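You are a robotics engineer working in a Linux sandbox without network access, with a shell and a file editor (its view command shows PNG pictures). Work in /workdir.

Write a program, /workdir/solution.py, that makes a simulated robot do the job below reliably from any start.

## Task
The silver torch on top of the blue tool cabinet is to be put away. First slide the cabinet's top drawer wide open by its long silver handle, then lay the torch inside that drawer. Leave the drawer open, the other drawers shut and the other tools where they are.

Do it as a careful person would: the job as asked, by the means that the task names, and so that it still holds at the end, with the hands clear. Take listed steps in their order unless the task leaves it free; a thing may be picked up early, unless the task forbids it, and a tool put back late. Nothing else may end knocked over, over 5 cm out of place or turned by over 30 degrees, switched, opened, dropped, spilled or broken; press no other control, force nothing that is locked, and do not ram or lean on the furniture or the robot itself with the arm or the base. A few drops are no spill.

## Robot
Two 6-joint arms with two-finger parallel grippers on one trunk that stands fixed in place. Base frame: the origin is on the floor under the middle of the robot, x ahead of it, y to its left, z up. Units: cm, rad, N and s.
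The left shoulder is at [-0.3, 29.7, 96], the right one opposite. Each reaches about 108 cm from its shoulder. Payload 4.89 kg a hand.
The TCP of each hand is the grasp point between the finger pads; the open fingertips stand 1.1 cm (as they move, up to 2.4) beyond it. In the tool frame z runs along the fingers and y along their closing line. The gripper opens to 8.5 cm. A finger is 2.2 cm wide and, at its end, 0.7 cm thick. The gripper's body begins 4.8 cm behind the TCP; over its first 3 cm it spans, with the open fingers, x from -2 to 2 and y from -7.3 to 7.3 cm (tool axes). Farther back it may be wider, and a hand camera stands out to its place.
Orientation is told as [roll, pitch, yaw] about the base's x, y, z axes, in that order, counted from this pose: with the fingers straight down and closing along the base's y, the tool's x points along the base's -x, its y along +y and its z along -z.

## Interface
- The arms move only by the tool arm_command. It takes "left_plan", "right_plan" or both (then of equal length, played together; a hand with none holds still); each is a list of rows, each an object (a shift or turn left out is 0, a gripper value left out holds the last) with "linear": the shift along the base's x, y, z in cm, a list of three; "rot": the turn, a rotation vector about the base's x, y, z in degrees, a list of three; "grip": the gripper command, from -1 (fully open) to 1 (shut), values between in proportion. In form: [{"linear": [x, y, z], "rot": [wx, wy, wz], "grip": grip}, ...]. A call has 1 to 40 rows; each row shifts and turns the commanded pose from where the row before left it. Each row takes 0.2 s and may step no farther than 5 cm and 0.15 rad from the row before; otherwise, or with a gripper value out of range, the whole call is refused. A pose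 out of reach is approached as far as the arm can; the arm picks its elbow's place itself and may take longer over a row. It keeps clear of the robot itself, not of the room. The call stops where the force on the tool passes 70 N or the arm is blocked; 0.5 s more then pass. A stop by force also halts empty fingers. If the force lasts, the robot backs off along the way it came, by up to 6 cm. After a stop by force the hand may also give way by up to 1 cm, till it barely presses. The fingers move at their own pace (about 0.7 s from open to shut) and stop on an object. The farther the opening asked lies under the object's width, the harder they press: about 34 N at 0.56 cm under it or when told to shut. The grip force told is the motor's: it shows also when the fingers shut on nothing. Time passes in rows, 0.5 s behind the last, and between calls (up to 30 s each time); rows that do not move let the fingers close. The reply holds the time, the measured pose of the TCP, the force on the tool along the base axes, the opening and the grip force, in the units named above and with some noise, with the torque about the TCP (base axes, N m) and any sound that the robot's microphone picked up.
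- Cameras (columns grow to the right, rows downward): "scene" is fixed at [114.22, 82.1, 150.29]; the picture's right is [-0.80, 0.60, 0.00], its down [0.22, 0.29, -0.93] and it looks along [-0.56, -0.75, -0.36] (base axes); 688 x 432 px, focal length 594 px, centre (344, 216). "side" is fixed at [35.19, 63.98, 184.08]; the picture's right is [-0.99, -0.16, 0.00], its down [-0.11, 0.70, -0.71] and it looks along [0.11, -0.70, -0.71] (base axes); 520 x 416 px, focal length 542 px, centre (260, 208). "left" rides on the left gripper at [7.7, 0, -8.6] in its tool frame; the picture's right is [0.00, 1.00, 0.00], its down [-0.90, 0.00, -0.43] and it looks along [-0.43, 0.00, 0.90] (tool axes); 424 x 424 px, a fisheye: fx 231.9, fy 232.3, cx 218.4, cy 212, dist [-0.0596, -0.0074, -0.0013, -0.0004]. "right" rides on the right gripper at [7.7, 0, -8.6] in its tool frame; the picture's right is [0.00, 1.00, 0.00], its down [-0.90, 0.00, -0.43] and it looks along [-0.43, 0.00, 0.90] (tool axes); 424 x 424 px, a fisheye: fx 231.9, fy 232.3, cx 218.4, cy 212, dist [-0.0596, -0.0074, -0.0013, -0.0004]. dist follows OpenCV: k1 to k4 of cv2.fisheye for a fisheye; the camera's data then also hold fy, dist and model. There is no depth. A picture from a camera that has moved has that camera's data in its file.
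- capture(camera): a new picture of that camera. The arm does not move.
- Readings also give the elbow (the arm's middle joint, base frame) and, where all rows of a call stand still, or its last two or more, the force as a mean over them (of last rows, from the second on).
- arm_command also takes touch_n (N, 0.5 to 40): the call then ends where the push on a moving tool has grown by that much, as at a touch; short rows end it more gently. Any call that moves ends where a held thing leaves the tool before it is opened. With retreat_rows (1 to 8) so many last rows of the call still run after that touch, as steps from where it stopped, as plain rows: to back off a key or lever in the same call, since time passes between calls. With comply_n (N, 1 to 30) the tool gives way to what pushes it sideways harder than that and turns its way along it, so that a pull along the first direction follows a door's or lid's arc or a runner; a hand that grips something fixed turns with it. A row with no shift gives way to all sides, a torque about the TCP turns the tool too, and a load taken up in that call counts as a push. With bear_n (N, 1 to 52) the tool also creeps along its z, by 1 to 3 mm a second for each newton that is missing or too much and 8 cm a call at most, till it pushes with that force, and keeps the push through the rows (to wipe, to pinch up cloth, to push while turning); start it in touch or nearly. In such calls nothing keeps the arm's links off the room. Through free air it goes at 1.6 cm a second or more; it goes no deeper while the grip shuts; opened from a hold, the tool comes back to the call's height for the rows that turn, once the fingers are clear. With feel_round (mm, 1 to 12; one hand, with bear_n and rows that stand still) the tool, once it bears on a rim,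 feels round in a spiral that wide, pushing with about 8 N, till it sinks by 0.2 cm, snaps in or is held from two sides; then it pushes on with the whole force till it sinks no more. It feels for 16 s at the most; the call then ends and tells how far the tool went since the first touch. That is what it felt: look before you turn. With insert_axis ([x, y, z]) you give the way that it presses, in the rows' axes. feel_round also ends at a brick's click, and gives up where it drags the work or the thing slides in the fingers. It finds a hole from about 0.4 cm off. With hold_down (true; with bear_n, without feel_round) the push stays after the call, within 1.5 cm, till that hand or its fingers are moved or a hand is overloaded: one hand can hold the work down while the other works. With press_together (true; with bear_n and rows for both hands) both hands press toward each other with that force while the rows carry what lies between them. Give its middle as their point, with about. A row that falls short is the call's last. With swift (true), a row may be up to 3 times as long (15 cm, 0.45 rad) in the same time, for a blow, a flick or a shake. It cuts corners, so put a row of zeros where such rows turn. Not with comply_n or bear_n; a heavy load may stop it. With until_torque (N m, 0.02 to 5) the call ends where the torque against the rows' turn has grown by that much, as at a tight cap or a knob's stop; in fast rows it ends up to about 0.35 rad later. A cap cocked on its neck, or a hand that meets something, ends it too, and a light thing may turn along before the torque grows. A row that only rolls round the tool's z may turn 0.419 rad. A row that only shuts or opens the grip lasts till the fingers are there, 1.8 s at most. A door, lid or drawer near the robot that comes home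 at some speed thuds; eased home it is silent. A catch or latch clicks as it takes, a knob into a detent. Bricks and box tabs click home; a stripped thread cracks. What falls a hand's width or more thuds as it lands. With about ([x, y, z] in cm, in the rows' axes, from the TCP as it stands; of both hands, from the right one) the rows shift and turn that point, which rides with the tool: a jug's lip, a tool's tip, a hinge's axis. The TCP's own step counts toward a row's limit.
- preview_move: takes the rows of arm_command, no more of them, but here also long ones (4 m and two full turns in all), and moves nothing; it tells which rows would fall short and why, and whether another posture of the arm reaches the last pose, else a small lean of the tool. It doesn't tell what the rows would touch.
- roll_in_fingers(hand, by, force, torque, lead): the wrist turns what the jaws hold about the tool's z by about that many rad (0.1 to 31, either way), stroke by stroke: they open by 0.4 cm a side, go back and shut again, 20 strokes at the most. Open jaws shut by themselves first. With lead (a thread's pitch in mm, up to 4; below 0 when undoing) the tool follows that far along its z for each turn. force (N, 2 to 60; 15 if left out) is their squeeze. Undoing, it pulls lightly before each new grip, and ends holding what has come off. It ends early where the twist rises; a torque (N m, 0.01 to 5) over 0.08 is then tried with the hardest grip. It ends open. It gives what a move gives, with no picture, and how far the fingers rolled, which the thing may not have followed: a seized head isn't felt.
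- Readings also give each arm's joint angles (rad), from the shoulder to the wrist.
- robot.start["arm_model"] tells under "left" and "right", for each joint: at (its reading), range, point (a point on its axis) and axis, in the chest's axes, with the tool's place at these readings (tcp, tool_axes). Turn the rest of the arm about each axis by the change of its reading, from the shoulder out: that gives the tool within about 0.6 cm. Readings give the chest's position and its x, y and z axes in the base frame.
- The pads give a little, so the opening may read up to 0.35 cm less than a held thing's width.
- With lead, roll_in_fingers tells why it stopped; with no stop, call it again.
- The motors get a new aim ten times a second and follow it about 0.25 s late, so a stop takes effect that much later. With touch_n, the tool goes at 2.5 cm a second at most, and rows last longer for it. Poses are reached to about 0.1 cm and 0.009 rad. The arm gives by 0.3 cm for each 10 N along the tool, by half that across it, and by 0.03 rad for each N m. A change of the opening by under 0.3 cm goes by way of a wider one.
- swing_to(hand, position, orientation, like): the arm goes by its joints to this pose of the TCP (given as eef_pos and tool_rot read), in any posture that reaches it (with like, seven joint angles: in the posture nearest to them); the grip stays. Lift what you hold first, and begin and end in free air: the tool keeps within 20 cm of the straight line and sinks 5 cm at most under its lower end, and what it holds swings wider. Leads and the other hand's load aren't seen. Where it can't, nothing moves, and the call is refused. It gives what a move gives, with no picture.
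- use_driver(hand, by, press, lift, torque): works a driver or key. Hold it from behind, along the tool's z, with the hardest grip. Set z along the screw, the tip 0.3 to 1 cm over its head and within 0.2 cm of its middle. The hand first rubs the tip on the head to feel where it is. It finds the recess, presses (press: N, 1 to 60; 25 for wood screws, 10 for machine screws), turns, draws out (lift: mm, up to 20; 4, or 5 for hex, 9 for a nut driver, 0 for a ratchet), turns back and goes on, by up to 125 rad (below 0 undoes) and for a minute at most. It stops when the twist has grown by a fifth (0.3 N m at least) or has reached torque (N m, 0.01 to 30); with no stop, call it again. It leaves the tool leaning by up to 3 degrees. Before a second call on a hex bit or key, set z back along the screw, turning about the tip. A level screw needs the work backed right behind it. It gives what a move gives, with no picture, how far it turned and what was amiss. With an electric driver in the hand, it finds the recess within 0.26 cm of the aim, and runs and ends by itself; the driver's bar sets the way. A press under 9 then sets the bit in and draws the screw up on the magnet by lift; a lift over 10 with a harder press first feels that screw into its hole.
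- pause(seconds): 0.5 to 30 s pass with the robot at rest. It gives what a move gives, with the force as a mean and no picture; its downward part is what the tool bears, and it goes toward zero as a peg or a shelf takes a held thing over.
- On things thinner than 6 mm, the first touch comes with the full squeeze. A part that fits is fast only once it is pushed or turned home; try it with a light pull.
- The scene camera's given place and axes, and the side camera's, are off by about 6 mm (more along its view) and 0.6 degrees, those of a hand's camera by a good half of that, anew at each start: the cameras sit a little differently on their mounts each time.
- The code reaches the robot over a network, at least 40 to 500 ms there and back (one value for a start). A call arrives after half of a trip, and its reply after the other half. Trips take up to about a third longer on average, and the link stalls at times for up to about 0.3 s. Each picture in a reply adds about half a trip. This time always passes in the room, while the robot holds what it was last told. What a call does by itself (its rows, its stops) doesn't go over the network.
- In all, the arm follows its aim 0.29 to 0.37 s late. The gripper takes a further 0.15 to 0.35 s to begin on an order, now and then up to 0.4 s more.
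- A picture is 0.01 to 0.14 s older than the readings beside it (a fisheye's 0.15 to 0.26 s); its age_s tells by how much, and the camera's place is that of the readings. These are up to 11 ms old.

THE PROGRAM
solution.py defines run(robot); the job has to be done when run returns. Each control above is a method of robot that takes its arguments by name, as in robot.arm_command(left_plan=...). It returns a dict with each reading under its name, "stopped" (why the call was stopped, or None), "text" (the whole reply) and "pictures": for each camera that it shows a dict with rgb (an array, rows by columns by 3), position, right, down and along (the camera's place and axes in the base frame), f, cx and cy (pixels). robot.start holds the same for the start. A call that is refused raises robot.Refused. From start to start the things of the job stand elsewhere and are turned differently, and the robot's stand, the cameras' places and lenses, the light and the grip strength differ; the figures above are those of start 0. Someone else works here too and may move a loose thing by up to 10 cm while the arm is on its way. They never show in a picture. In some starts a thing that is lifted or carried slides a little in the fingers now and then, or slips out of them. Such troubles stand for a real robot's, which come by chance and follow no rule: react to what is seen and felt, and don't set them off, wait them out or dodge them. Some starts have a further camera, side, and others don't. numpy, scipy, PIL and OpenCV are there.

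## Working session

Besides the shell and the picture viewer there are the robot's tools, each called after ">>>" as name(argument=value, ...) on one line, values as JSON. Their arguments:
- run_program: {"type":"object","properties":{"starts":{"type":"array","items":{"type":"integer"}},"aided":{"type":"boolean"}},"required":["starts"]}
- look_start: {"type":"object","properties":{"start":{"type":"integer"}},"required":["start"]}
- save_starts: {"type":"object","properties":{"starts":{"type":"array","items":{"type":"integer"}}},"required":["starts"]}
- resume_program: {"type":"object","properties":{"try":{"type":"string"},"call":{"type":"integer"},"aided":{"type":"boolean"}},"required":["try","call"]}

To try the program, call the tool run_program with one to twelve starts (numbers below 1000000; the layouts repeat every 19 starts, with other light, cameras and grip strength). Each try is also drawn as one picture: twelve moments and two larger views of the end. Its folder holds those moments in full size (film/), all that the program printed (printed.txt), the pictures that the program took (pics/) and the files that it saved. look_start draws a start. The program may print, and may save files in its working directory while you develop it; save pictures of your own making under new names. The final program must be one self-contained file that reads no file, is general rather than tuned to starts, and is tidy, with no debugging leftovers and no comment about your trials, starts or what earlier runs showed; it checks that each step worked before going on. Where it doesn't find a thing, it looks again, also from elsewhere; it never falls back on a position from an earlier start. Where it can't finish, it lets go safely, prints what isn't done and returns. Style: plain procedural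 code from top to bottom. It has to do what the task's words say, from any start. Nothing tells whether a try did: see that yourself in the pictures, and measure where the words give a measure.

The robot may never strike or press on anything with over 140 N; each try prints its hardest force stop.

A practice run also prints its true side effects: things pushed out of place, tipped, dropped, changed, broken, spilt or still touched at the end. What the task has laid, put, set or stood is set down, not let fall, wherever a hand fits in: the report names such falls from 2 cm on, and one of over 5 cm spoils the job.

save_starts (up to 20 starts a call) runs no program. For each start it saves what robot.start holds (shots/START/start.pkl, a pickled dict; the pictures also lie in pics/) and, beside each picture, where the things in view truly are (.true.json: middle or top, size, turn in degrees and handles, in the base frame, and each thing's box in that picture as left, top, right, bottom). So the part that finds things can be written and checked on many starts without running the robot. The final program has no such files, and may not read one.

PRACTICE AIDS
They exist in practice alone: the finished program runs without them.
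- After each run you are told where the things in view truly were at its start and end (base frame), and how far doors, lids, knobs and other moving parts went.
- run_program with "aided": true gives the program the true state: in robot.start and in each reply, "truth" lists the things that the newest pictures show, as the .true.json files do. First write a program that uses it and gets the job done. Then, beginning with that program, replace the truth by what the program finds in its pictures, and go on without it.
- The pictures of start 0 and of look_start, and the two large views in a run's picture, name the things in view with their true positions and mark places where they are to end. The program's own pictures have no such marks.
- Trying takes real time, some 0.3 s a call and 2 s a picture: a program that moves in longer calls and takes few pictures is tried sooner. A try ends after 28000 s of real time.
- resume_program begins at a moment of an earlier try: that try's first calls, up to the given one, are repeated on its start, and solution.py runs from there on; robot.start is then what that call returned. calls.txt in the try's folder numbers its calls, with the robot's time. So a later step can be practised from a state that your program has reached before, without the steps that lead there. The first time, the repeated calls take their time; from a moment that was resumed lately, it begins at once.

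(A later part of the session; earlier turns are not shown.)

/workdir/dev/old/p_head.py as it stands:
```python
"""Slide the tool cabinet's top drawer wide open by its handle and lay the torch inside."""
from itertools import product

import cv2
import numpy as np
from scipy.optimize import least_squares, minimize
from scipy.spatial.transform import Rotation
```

View /workdir/dev/z.png

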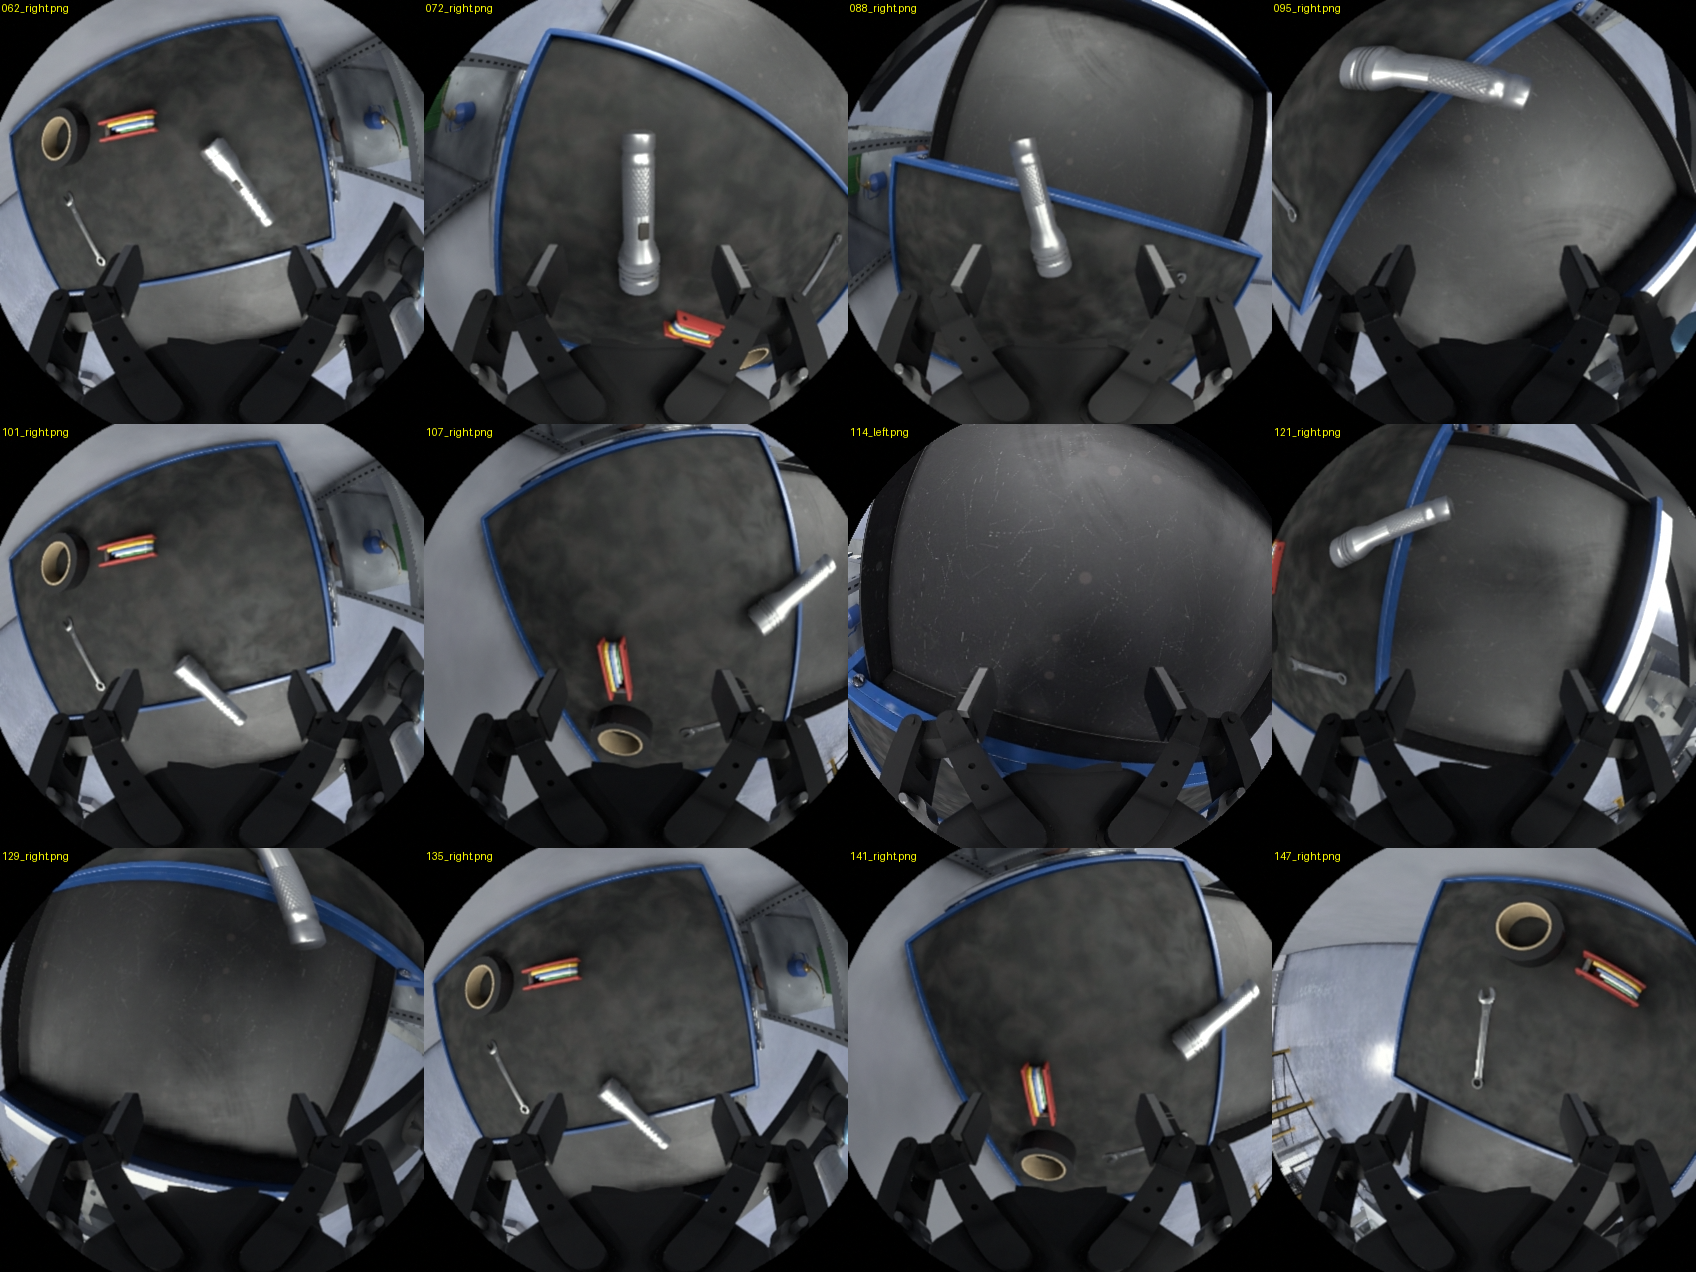

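```bash
cd /workdir; wc -l dev/p_*.py; cat dev/p_head.py dev/p_arm.py dev/p_room.py
```

```text
  104 dev/p_arm.py
  144 dev/p_drawer.py
    9 dev/p_head.py
  210 dev/p_move.py
   75 dev/p_room.py
   31 dev/p_run.py
  162 dev/p_see.py
  137 dev/p_spot.py
  126 dev/p_spot_v1.py
  187 dev/p_torch.py
 1185 total
"""Slide the tool cabinet's top drawer wide open by its handle and lay the torch inside."""
from contextlib import suppress
from itertools import product

import cv2
import numpy as np
from scipy.optimize import minimize
from scipy.spatial.transform import Rotation

# ---------------------------------------------------------------- arm model
# The left arm is the mirror image of the right one. Joint vectors hold the six moving joints.

UP = np.array([0.0, 0.0, 1.0])
TOOL_DOWN = np.diag([-1.0, 1.0, -1.0])
HANDS = ("left", "right")
ARM_BASE = np.array([6.0, -42.0, 96.0])
UPPER_ARM, FOREARM, WRIST_SIDE, WRIST_LINK, TOOL_LENGTH = 42.5, 39.2, 13.4, 10.0, 24.2
JOINT_LOW = np.array([-2.967, -1.658, 0.035, -1.152, -2.967, -3.054]) + 0.12      # with a margin to the stops
JOINT_HIGH = np.array([2.967, 1.955, 2.862, 4.765, 2.967, 3.054]) - 0.12
FULL_OPENING = 8.5
CAMERA_PLACE = np.array([7.7, 0.0, -8.6])
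CAMERA_SIGHT = 0.15     # angle between the fingers and the middle of the camera's free view
# Balls (x, y, z, radius in the tool frame) that cover the hand, its camera and its open fingers.
HAND_BALLS = np.array([[0, 0, -26, 5], [0, 0, -20, 4.2], [0, 0, -15, 4.2], [0, 0, -11, 4.2],
                       [7.7, 0, -9.5, 2.8], [4.5, 0, -12, 2.5], [0, 0, -7, 2.4],
                       [0, 5.2, -6.8, 2.2], [0, -5.2, -6.8, 2.2]])
FINGER_BALLS = np.array([[0, 5.7, -3, 1.8], [0, -5.7, -3, 1.8], [0, 4.7, 0, 1.4], [0, -4.7, 0, 1.4],
                         [0, 0, 0.8, 1.6]])


def other_of(hand):
    return HANDS[1 - HANDS.index(hand)]


def mirror(hand):
    return np.array([1.0, 1.0 if hand == "right" else -1.0, 1.0])


def wrap(angle):
    return (angle + np.pi) % (2 * np.pi) - np.pi


def forward(hand, q):
    """TCP places, tool axes and the balls (middles, radii) that cover the arm, for rows of joint angles."""
    q = np.atleast_2d(q)
    c, s = np.cos(q[:, :1]), np.sin(q[:, :1])
    ahead, side = np.hstack([c, s, 0 * c]), np.hstack([-s, c, 0 * c])

    def leaning(angle):
        return np.sin(angle)[:, None] * ahead + np.cos(angle)[:, None] * UP

    upper, fore = UPPER_ARM * leaning(q[:, 1]), FOREARM * leaning(q[:, 1] + q[:, 2])
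    link = leaning(q[:, 1] + q[:, 2] - q[:, 3] + np.pi / 2)
    base = ARM_BASE + 0 * ahead
    elbow = base + upper
    wrist = elbow + fore + WRIST_SIDE * side
    z = np.cos(q[:, 4:5]) * side + np.sin(q[:, 4:5]) * np.cross(side, link)
    x = -np.cos(q[:, 5:6]) * link - np.sin(q[:, 5:6]) * np.cross(z, link)
    tcp = wrist + WRIST_LINK * link + TOOL_LENGTH * z
    balls = [(base - 11 * UP, 7.5), (base, 7.0), (base + 9 * side, 6.0), (base + 15.7 * side, 6.0)]
    balls += [(base + 13.8 * side + t * upper, 5.4) for t in (0.2, 0.4, 0.6, 0.8)]
    balls += [(elbow + 15 * side, 7.0), (elbow + 2 * side, 6.5)]
    balls += [(elbow + 0.7 * side + t * fore, 4.6) for t in (0.2, 0.36, 0.52, 0.68, 0.84)]
    balls += [(elbow + fore - side, 5.0), (wrist - 7 * side, 4.4), (wrist - 1.5 * link, 5.0), (wrist + 5 * link, 4.3)]
    m = mirror(hand)
    tcp, x, z = tcp * m, x * m, z * m
    axes = np.stack([x, np.cross(z, x), z], -1)
    in_tool = np.vstack([HAND_BALLS, FINGER_BALLS])
    middles = np.concatenate([np.stack([b[0] for b in balls], 1) * m,
                              tcp[:, None] + np.einsum("nij,kj->nki", axes, in_tool[:, :3])], 1)
    return tcp, axes, middles, np.concatenate([[b[1] for b in balls], in_tool[:, 3]])


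def inverse(hand, tcp, axes, wrist_sign):
    """Joint angles for rows of tool poses, with the wrist bent to the given side; NaN out of reach."""
    m = mirror(hand)
    tcp = np.atleast_2d(tcp) * m
    axes = np.broadcast_to(axes, (len(tcp), 3, 3))
    x, z = axes[:, :, 0] * m, axes[:, :, 2] * m
    centre = tcp - TOOL_LENGTH * z - ARM_BASE
    with np.errstate(invalid="ignore", divide="ignore"):
        pan = np.arctan2(centre[:, 1], centre[:, 0]) - np.arcsin(WRIST_SIDE / np.hypot(centre[:, 0], centre[:, 1]))
        ahead = np.stack([np.cos(pan), np.sin(pan), 0 * pan], 1)
        side = np.cross(UP, ahead)
        bend = wrist_sign * np.arccos(np.sum(z * side, 1))
        link = np.cross(z, side) / np.sin(bend)[:, None]
        wrist = centre - WRIST_LINK * link
        out, high = np.sum(wrist * ahead, 1), wrist[:, 2]
        elbow = np.arccos((out ** 2 + high ** 2 - UPPER_ARM ** 2 - FOREARM ** 2) / (2 * UPPER_ARM * FOREARM))
        lift = np.arctan2(out, high) - np.arctan2(FOREARM * np.sin(elbow), UPPER_ARM + FOREARM * np.cos(elbow))
        pitch = lift + elbow + np.pi / 2 - np.arctan2(np.sum(link * ahead, 1), link[:, 2])
        roll = np.arctan2(-np.sum(x * np.cross(z, link), 1), -np.sum(x * link, 1))
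    q = np.stack([pan, lift, elbow, pitch, bend, roll], 1)
    middle = (JOINT_LOW + JOINT_HIGH) / 2
    return middle + wrap(q - middle)


def joints(reading, hand):
    return np.delete(np.array(reading[hand + "_joint angles"], float), 2)


def tool_pose(reading, hand):
    turn = Rotation.from_euler("xyz", reading[hand + "_tool_rot"]).as_matrix()
    return np.array(reading[hand + "_eef_pos"], float), turn @ TOOL_DOWN


def tool_axes(z, y):
    """The tool's axes with the fingers along z and closing along y."""
    z = np.asarray(z, float) / np.linalg.norm(z)
    x = np.cross(y, z)
    x /= np.linalg.norm(x)
    return np.stack([x, np.cross(z, x), z], 1)

# ---------------------------------------------------------------- cabinet and room
# Cabinet frame: origin on the floor under the middle of the shut handle's lip, x out of the front, z up.
# A cabinet's place is (x, y, turn) of that frame; a room is a dict with "cabinet" and "pulled" (cm).

FRONT, BACK, HALF_WIDTH, MAT_Z, RIM_Z, RIM_WIDTH = -3.5, -49.1, 33.9, 96.0, 97.1, 0.7
HANDLE_Z, HANDLE_HALF, DRAWER_PITCH, PANEL = 91.65, 29.3, 9.4, 1.3
DRAWER_HALF, DRAWER_FLOOR, DRAWER_TOP, DRAWER_TRAVEL = 32.0, 85.2, 93.1, 37.5
TRAY_HALF, TRAY_TOP = 30.3, 91.0
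BOTTOM = 16.0
HANDLE_HEIGHTS = (HANDLE_Z, 82.3, 72.9, 63.5, 54.2, 33.7)
FAR = 500.0
STAND_BOXES = np.array([[[-12, -55, 74], [16, 55, 80]], [[-10, -10, 0], [10, 10, 75]],
                        [[-12, -3, 80], [-6, 3, 145]], [[-19, -12, 142], [1, 12, 161]]], float)


def cabinet_axes(cabinet):
    return Rotation.from_euler("z", cabinet[2]).as_matrix()


def to_base(cabinet, points):
    return np.asarray(points, float) @ cabinet_axes(cabinet).T + [cabinet[0], cabinet[1], 0]


def to_cabinet(cabinet, points):
    return (np.asarray(points, float) - [cabinet[0], cabinet[1], 0]) @ cabinet_axes(cabinet)


def box_distance(points, low, high):
    gap = np.maximum(low - points, points - high)
    return np.linalg.norm(np.maximum(gap, 0), axis=-1) + np.minimum(gap.max(-1), 0)


def room_boxes(pulled, working):
    """What the arms keep away from, in the cabinet frame; unless working, also where things may lie."""
    return np.array([
        [[BACK, -HALF_WIDTH, 0], [FRONT, HALF_WIDTH, RIM_Z + (0 if working else 4)]],
        [[FRONT, -HANDLE_HALF, 0], [0.2, HANDLE_HALF, DRAWER_TOP - DRAWER_PITCH]],
        [[FRONT + pulled, -HANDLE_HALF, HANDLE_Z - 1.2], [0.2 + pulled, HANDLE_HALF, DRAWER_TOP]],
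        [[FRONT + pulled - PANEL, -DRAWER_HALF, DRAWER_FLOOR - 1], [FRONT + pulled, DRAWER_HALF, DRAWER_TOP]],
        [[FRONT - 1, -TRAY_HALF, DRAWER_FLOOR - 1], [FRONT + pulled, TRAY_HALF, DRAWER_FLOOR if working else TRAY_TOP]],
        [[FRONT - 1, -TRAY_HALF, DRAWER_FLOOR], [FRONT + pulled, 0.4 - TRAY_HALF, TRAY_TOP]],
        [[FRONT - 1, TRAY_HALF - 0.4, DRAWER_FLOOR], [FRONT + pulled, TRAY_HALF, TRAY_TOP]],
        [[BACK, HALF_WIDTH, 85], [FRONT - 3, HALF_WIDTH + 7, 92]],     # push bar
        [[-FAR, -FAR, 0], [BACK - 1, FAR, FAR]],                       # wall behind
        [[-FAR, 50, 120], [-36, FAR, 140]],                            # peg in the wall
        [[-FAR, 63.5, 0], [FRONT, FAR, FAR]],                          # shelves beside it
        [[105, -FAR, 0], [FAR, 12, 140]]], float)                      # far side of the aisle


def gap_between(a, a_radii, b, b_radii):
    """Least gap between two sets of balls, row by row."""
    return (np.linalg.norm(a[:, :, None] - b[:, None], axis=-1) - a_radii[:, None] - b_radii).min((1, 2))


def clearance(hand, q, room, other=None, working=False):
    """Least free space round the arm for rows of joint angles. The fingers of a working hand are left out."""
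    q = np.atleast_2d(q)
    _, _, middles, radii = forward(hand, np.nan_to_num(q))
    wrist = len(radii) - len(HAND_BALLS) - len(FINGER_BALLS)
    last = len(radii) - working * len(FINGER_BALLS)
    local = to_cabinet(room["cabinet"], middles[:, 2:last])
    free = [(box_distance(local, *box) - radii[2:last]).min(1) for box in room_boxes(room["pulled"], working)]
    free += [(box_distance(middles[:, 4:], *box) - radii[4:]).min(1) for box in STAND_BOXES]
    free.append(gap_between(middles[:, wrist - 4:], radii[wrist - 4:], middles[:, :7], radii[:7]))
    free.append(gap_between(middles[:, wrist + 2:], radii[wrist + 2:], middles[:, 7:wrist - 3], radii[7:wrist - 3]))
    count = 2 if other is None else len(radii)
    theirs = forward(other_of(hand), np.zeros(6) if other is None else other)[2]
    free.append(gap_between(middles, radii, theirs[:, :count], radii[:count]) - 1.5)
    return np.where(np.isfinite(q).all(1), np.min(free, 0), -FAR)


def line(a, b, step):
    """Evenly spaced points from a to b, no coordinate changing by more than step at a time."""
    return np.linspace(a, b, int(np.ceil(np.max(np.abs(np.subtract(b, a))) / step)) + 2)
```

```bash
cd /workdir; cat dev/p_see.py dev/p_spot.py
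```

```text
# ---------------------------------------------------------------- cameras


def project(picture, points):
    """Pixel places of points in the base frame, and whether they lie in the picture."""
    offset = np.asarray(points, float) - picture["position"]
    x, y, z = offset @ picture["right"], offset @ picture["down"], offset @ picture["along"]
    if picture.get("model") == "fisheye":
        off_axis = np.hypot(x, y) + 1e-9
        angle = np.minimum(np.arctan2(off_axis, z), 1.5)
        scale = angle * np.polyval([*picture["dist"][::-1], 1], angle ** 2) / off_axis
    else:
        scale = 1 / np.maximum(z, 1e-3)
    u = picture["cx"] - 0.5 + picture["f"] * x * scale
    v = picture["cy"] - 0.5 + picture.get("fy", picture["f"]) * y * scale
    height, width = picture["rgb"].shape[:2]
    return u, v, (z > 0) & (u >= 0) & (v >= 0) & (u <= width - 1) & (v <= height - 1)


def sample(picture, image, points):
    """The image's values at a 2-D array of points in the base frame; zero outside the picture."""
    u, v, inside = project(picture, points)
    u, v = np.where(inside, u, -9).astype(np.float32), np.where(inside, v, -9).astype(np.float32)
    return cv2.remap(image.astype(np.float32), u, v, cv2.INTER_LINEAR)


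def make_view(reading, camera):
    """A picture with each pixel's ray, its colour classes, and whether it shows the room and not the robot."""
    view = dict(reading["pictures"][camera])
    rgb = cv2.GaussianBlur(np.asarray(view["rgb"], np.float32), (0, 0), 0.7)
    rows, columns = np.indices(rgb.shape[:2])
    a, b = (columns + 0.5 - view["cx"]) / view["f"], (rows + 0.5 - view["cy"]) / view.get("fy", view["f"])
    radius = np.hypot(a, b) + 1e-9
    usable = np.ones(radius.shape, bool)
    if view.get("model") == "fisheye":
        angles = np.linspace(0, 1.4, 200)
        angle = np.interp(radius, angles * np.polyval([*view["dist"][::-1], 1], angles ** 2), angles)
        usable = (radius < 0.92) | (cv2.erode(rgb.max(2), np.ones((7, 7))) > 30)
    else:
        angle = np.arctan(radius)
    rays = np.stack([np.sin(angle) * a / radius, np.sin(angle) * b / radius, np.cos(angle)], -1)
    rays = rays @ np.array([view["right"], view["down"], view["along"]])
    for hand in HANDS:
        _, _, middles, radii = forward(hand, joints(reading, hand))
        if hand == camera:
            finger = np.abs(a) - reading[hand + "_opening"] / 8.5 * 0.29
            usable &= ~((b > 0.54) | (finger > -0.02) & ((b > 0.27) | (b > 0.06) & (finger < 0.19)))
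        for middle, size in zip(middles[0] - view["position"], radii):
            distance = np.linalg.norm(middle)
            if distance > 20:
                usable &= rays @ middle < np.sqrt(distance ** 2 - size ** 2)
    usual = np.median(rgb[usable], 0)
    red, green, blue = np.moveaxis(rgb, -1, 0)
    cast = np.clip((usual[2] - usual[0]) / (usual[2] + usual[0]), 0.0, 0.2)
    blueness = np.minimum((blue - red) / (blue + red + 12) - 0.6 * cast, 2 * (blue - green) / (blue + green + 12))
    blue_share = np.clip((blueness - 0.16) / 0.16, 0, 1)
    dark_share = np.clip((95 - rgb.mean(2)) / 30, 0, 1) * (1 - blue_share)
    view.update(rgb=rgb, rays=rays, usable=usable,
                classes=np.stack([blue_share, dark_share, 1 - blue_share - dark_share], -1))
    return view


# ---------------------------------------------------------------- finding the cabinet

NOTHING, PAINT, MAT, METAL, TRAY = range(5)
# How strongly a blue, a dark and a light pixel speak for each kind of surface.
EVIDENCE = np.array([[0, 0, 0], [2, -1, -2], [-1, 1, -2], [-1.5, -1, 0.5], [-1, 0.7, -0.3]], np.float32)


def cabinet_parts(pulled):
    """The cabinet as boxes (kind, low corner, high corner), with its top drawer pulled out so far."""
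    w, rim = HALF_WIDTH, RIM_WIDTH
    parts = [(PAINT, (BACK, -w, BOTTOM), (FRONT, w, MAT_Z - 0.1)),
             (MAT, (BACK + rim, rim - w, MAT_Z - 1), (FRONT - rim, w - rim, MAT_Z)),
             (PAINT, (BACK, -w, MAT_Z - 1), (BACK + rim, w, RIM_Z)),
             (PAINT, (FRONT - rim, -w, MAT_Z - 1), (FRONT, w, RIM_Z)),
             (PAINT, (BACK, -w, MAT_Z - 1), (FRONT, rim - w, RIM_Z)),
             (PAINT, (BACK, w - rim, MAT_Z - 1), (FRONT, w, RIM_Z))]
    for z in HANDLE_HEIGHTS:
        out = pulled * (z == HANDLE_Z)
        parts += [(METAL, (FRONT + out, -HANDLE_HALF, z + 0.9), (out, HANDLE_HALF, z + 1.2)),
                  (METAL, (out - 0.3, -HANDLE_HALF, z - 1.2), (out, HANDLE_HALF, z + 1.2))]
    if pulled > 2:
        face = FRONT + pulled
        parts += [(PAINT, (face - PANEL, -DRAWER_HALF, DRAWER_FLOOR - 1), (face, DRAWER_HALF, DRAWER_TOP)),
                  (TRAY, (FRONT, -TRAY_HALF, DRAWER_FLOOR - 1), (face - PANEL, TRAY_HALF, TRAY_TOP))]
    return parts


def pixel_set(view, count):
    """About so many usable pixels of a view: the camera's place, their rays, and their evidence for each kind."""
    chosen = np.flatnonzero(view["usable"])
    chosen = np.random.default_rng(0).permutation(chosen)[:count]
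    return view["position"], view["rays"].reshape(-1, 3)[chosen], view["classes"].reshape(-1, 3)[chosen] @ EVIDENCE.T


def surface_kinds(room, position, rays):
    """The kind of the cabinet's surface that each ray meets first."""
    origin = to_cabinet(room["cabinet"], position).astype(np.float32)
    slowness = (1 / (rays @ cabinet_axes(room["cabinet"]) + 1e-9)).T.astype(np.float32, order="C")
    nearest, kinds = np.full(len(rays), np.inf, np.float32), np.full(len(rays), NOTHING)
    for kind, low, high in cabinet_parts(room["pulled"]):
        a, b = ((np.float32(corner) - origin)[:, None] * slowness for corner in (low, high))
        enter, leave = np.minimum(a, b).max(0), np.maximum(a, b).min(0)
        hit = (enter < leave) & (enter > 0) & (enter < nearest)
        nearest[hit], kinds[hit] = enter[hit], kind
    return kinds


def agreement(room, pixel_sets):
    """How well the pixels bear out the cabinet, and the most that they could."""
    found = most = 0.0
    for position, rays, evidence in pixel_sets:
        kinds = surface_kinds(room, position, rays)
        found += evidence[np.arange(len(kinds)), kinds].sum()
        most += EVIDENCE.max(1)[kinds].sum()
    return float(found), float(most)


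def fit_cabinet(cabinet, pixel_sets, reach, rounds):
    """Shift and turn the shut cabinet, by steps that begin at reach (cm), to where it agrees best."""
    scale = np.array([1, 1, 0.025])
    result = minimize(lambda p: -agreement({"cabinet": p * scale, "pulled": 0}, pixel_sets)[0], cabinet / scale,
                      method="Nelder-Mead",
                      options={"initial_simplex": cabinet / scale + reach * np.vstack([np.zeros(3), np.eye(3)]),
                               "maxfev": rounds, "xatol": 0.03, "fatol": np.inf})
    return result.x * scale, -result.fun


def cabinet_guesses(views):
    """Places where a dark rectangle with a blue rim lies at the height of the cabinet's top."""
    x, y = np.meshgrid(np.arange(-40.0, 170), np.arange(-150.0, 150))
    plane = np.stack([x, y, 0 * x + RIM_Z], -1)
    inside = rim = 0
    for view in views:
        classes = view["classes"] * view["usable"][..., None]
        inside = inside + sample(view, classes @ EVIDENCE[MAT], plane)
        rim = rim + sample(view, cv2.dilate(classes[..., 0], np.ones((5, 5))), plane)
    u, v = np.meshgrid(np.arange(-45, 46), np.arange(-45, 46))
    half_depth, guesses = (FRONT - BACK) / 2, []
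    for turn in np.radians(np.arange(0, 180, 5)):
        c, s = np.cos(turn), np.sin(turn)
        outside = np.maximum(np.abs(u * c + v * s) - half_depth, np.abs(v * c - u * s) - HALF_WIDTH)
        score = sum(cv2.filter2D(image, -1, shape.astype(np.float32), borderType=cv2.BORDER_CONSTANT)
                    for image, shape in ((inside, outside < -2), (rim, 4 * (np.abs(outside + 0.5) < 1.5))))
        best = np.unravel_index(score.argmax(), score.shape)
        guesses.append((score[best], x[best], y[best], turn))
    out = half_depth - FRONT
    return [np.array([x + out * np.cos(turn + flip), y + out * np.sin(turn + flip), turn + flip])
            for _, x, y, turn in guesses for flip in (0, np.pi)]


def locate_cabinet(views):
    """The cabinet's place, or None if nothing in the views looks like it."""
    few = [pixel_set(view, 3000) for view in views]
    guesses = sorted(cabinet_guesses(views), key=lambda c: -agreement({"cabinet": c, "pulled": 0}, few)[0])
    cabinet, _ = max((fit_cabinet(guess, few, 3, 70) for guess in guesses[:6]), key=lambda fit: fit[1])
    many = [pixel_set(view, 30000 if view.get("model") == "fisheye" else 10000) for view in views]
    cabinet, _ = fit_cabinet(cabinet, many, 1, 80)
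    found, most = agreement({"cabinet": cabinet, "pulled": 0}, many)
    return cabinet if found > max(0.25 * most, 2500) else None


# ---------------------------------------------------------------- finding the torch
# A torch's place is (x, y, turn, floor) in the cabinet frame: its middle, the way its head points,
# and the height of the surface under it.

TORCH_HALF, BARREL, HEAD = 8.1, 1.5, 2.2


def torch_axis(torch, stations):
    """Points on the torch's axis, so far from its middle towards the head. The wide head lies higher."""
    slope = (HEAD - BARREL) / (2 * TORCH_HALF)
    middle = np.array([torch[0], torch[1], torch[3] + (HEAD + BARREL) / 2])
    return middle + np.multiply.outer(stations, [np.cos(torch[2]), np.sin(torch[2]), slope])


def torch_shift(a, b):
    """How far the torch's ends lie apart between two places."""
    ends = [-TORCH_HALF, TORCH_HALF]
    return np.linalg.norm(torch_axis(a, ends) - torch_axis(b, ends), axis=1).max()


def torch_outline(torch, eye):
    """The outline as seen from the eye, in eight stretches of ten points; and the outward direction at each."""
    stations = np.linspace(0.4 - TORCH_HALF, TORCH_HALF - 0.4, 30)
    radii = np.interp(stations, [2.3, 4.5], [BARREL, HEAD])[:, None]
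    tail, head = torch_axis(torch, [-TORCH_HALF, TORCH_HALF])
    along = (head - tail) / np.linalg.norm(head - tail)
    across = np.cross(along, eye - tail)
    across /= np.linalg.norm(across)
    near = np.cross(across, along)
    points = [torch_axis(torch, stations) + side * radii * across for side in (1, -1)]
    outward = [np.tile(side * across, (30, 1)) for side in (1, -1)]
    rim = np.linspace(-0.7, 0.7, 10)[:, None]
    for end, radius, out in ((tail, BARREL, -along), (head, HEAD, along)):
        edge = -near if (eye - end) @ out > 0 else near
        points.append(end + radius * (np.sin(rim) * across + np.cos(rim) * edge))
        outward.append(np.tile(out, (10, 1)))
    return np.concatenate(points), np.concatenate(outward)


def standout(view, floor):
    """An image that is high on the torch: it is lighter than the mat and has more detail than the drawer's floor."""
    scale = view["f"] / max(view["position"][2] - floor, 15)
    lightness, grey = np.log(view["rgb"].min(2) + 20), np.log(view["rgb"].mean(2) + 20)
    detail = np.abs(grey - cv2.GaussianBlur(grey, (0, 0), max(1.2, 0.2 * scale)))
    for operation, radius in ((cv2.MORPH_CLOSE, 1.25), (cv2.MORPH_OPEN, 1.25), (cv2.MORPH_ERODE, 0.25)):
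        size = 2 * max(1, int(radius * scale)) + 1
        detail = cv2.morphologyEx(detail, operation, cv2.getStructuringElement(cv2.MORPH_ELLIPSE, (size, size)))
    return 0.8 * lightness + 0.4 * np.log(cv2.GaussianBlur(detail, (0, 0), 0.15 * scale) + 0.005)


def outline_steps(view, cabinet, torch):
    """By how much the picture gets lighter inwards across each point of the outline; zero where it is hidden."""
    eye = to_cabinet(cabinet, view["position"])
    points, outward = torch_outline(torch, eye)
    step = max(0.25, 1.2 * np.linalg.norm(points[0] - eye) / view["f"])
    pairs = to_base(cabinet, [points - step * outward, points + step * outward])
    inner, outer = sample(view, view["standout"], pairs)
    return (inner - outer) * (sample(view, view["usable"], pairs).min(0) > 0.99)


def fit_torch(view, cabinet, torch):
    """Shift and turn a torch to where its outline fits best: its place, its misfit, and how whole it shows."""
    c, s = np.cos(torch[2]), np.sin(torch[2])

    def placed(change):
        return torch + change @ np.array([[c, s, 0, 0], [-s, c, 0, 0], [0, 0, 0.12, 0]])

    def misfit(change):
        return -np.tanh(outline_steps(view, cabinet, placed(change)) / 0.25).mean()

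    change = np.zeros(3)
    for reach in (0.5, 0.2):
        change = min((change + [slide, 0, 0] for slide in np.arange(-3, 3.1, 0.25)), key=misfit)
        change = minimize(misfit, change, method="Nelder-Mead",
                          options={"initial_simplex": change + reach * np.vstack([np.zeros(3), np.eye(3)]),
                                   "maxfev": 40}).x
    stretches = np.clip(outline_steps(view, cabinet, placed(change)) / 0.1, -1, 1).reshape(8, 10).mean(1)
    return placed(change), misfit(change), np.sort(stretches)[:4].mean()


def floor_bounds(room, floor):
    """The back, the front and the half width of the cabinet's top or of the drawer's open floor."""
    if floor == MAT_Z:
        return BACK + RIM_WIDTH, FRONT - RIM_WIDTH, HALF_WIDTH - RIM_WIDTH
    return FRONT, FRONT + room["pulled"] - PANEL, TRAY_HALF - 0.4


def torch_guesses(view, room, floor):
    """Places on the cabinet's top or in the drawer where the edges in the view run most like the torch's outline."""
    back, front, half = floor_bounds(room, floor)
    cell = 0.3
    x, y = np.meshgrid(np.arange(back - 3, front + 3, cell), np.arange(-half - 1, half + 1, cell))
    plane = to_base(room["cabinet"], np.stack([x, y, 0 * x + floor + BARREL], -1))
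    seen = cv2.erode(sample(view, view["usable"], plane), np.ones((3, 3))) > 0.99
    kinds = surface_kinds(room, view["position"], plane.reshape(-1, 3) - view["position"]).reshape(x.shape)
    seen &= kinds == (MAT if floor == MAT_Z else TRAY)
    rise = np.stack(np.gradient(sample(view, view["standout"], plane))[::-1], -1)
    rise = cv2.GaussianBlur(rise * (seen / (np.linalg.norm(rise, axis=-1) + 0.05))[..., None], (0, 0), 1.0)
    guesses = []
    for turn in np.radians(np.arange(0, 360, 6)):
        points, outward = torch_outline([0, 0, turn, 0], FAR * UP)
        shape = np.zeros((63, 63, 2), np.float32)
        np.add.at(shape, tuple(np.rint(points[:, 1::-1] / cell + 31).astype(int).T), -outward[:, :2])
        score = sum(cv2.filter2D(rise[..., k], -1, shape[..., k], borderType=cv2.BORDER_CONSTANT) for k in (0, 1))
        best = np.unravel_index(score.argmax(), score.shape)
        guesses.append((score[best], np.array([x[best], y[best], turn, floor])))
    distinct = []
    for score, guess in sorted(guesses, key=lambda guess: -guess[0]):
        if score > 8 and all(torch_shift(guess, kept) > 3 for kept in distinct):
            distinct.append(guess)
    return distinct[:4]


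def lies_within(room, torch):
    """Whether the torch keeps between the drawer's walls, or hangs over the top's rim by its ends at most."""
    back, front, half = floor_bounds(room, torch[3])
    x, y, _ = torch_axis(torch, [-TORCH_HALF, TORCH_HALF]).T
    return np.min([x - back, front - x, half - np.abs(y)]) > (-5 if torch[3] == MAT_Z else 0.7)


def spot_torch(view, room, expected=None):
    """The torch's place in a view, or None. Where it is expected, a fainter outline will do."""
    best = (-0.74, None)
    for floor in (MAT_Z, DRAWER_FLOOR):
        view = dict(view, standout=standout(view, floor))
        guesses = torch_guesses(view, room, floor)
        if expected is not None and expected[3] == floor:
            guesses.append(expected)
        for guess in guesses:
            torch, misfit, whole = fit_torch(view, room["cabinet"], guess)
            if misfit < -0.6: print("DBG fit", np.round([*torch, misfit, whole], 2).tolist())
            if expected is not None and torch_shift(torch, expected) < 2.5:
                misfit, whole = misfit - 0.14, whole + 0.25
            if misfit < best[0] and whole > 0.72 and lies_within(room, torch):
                best = (misfit, torch)
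    return best[1]
```

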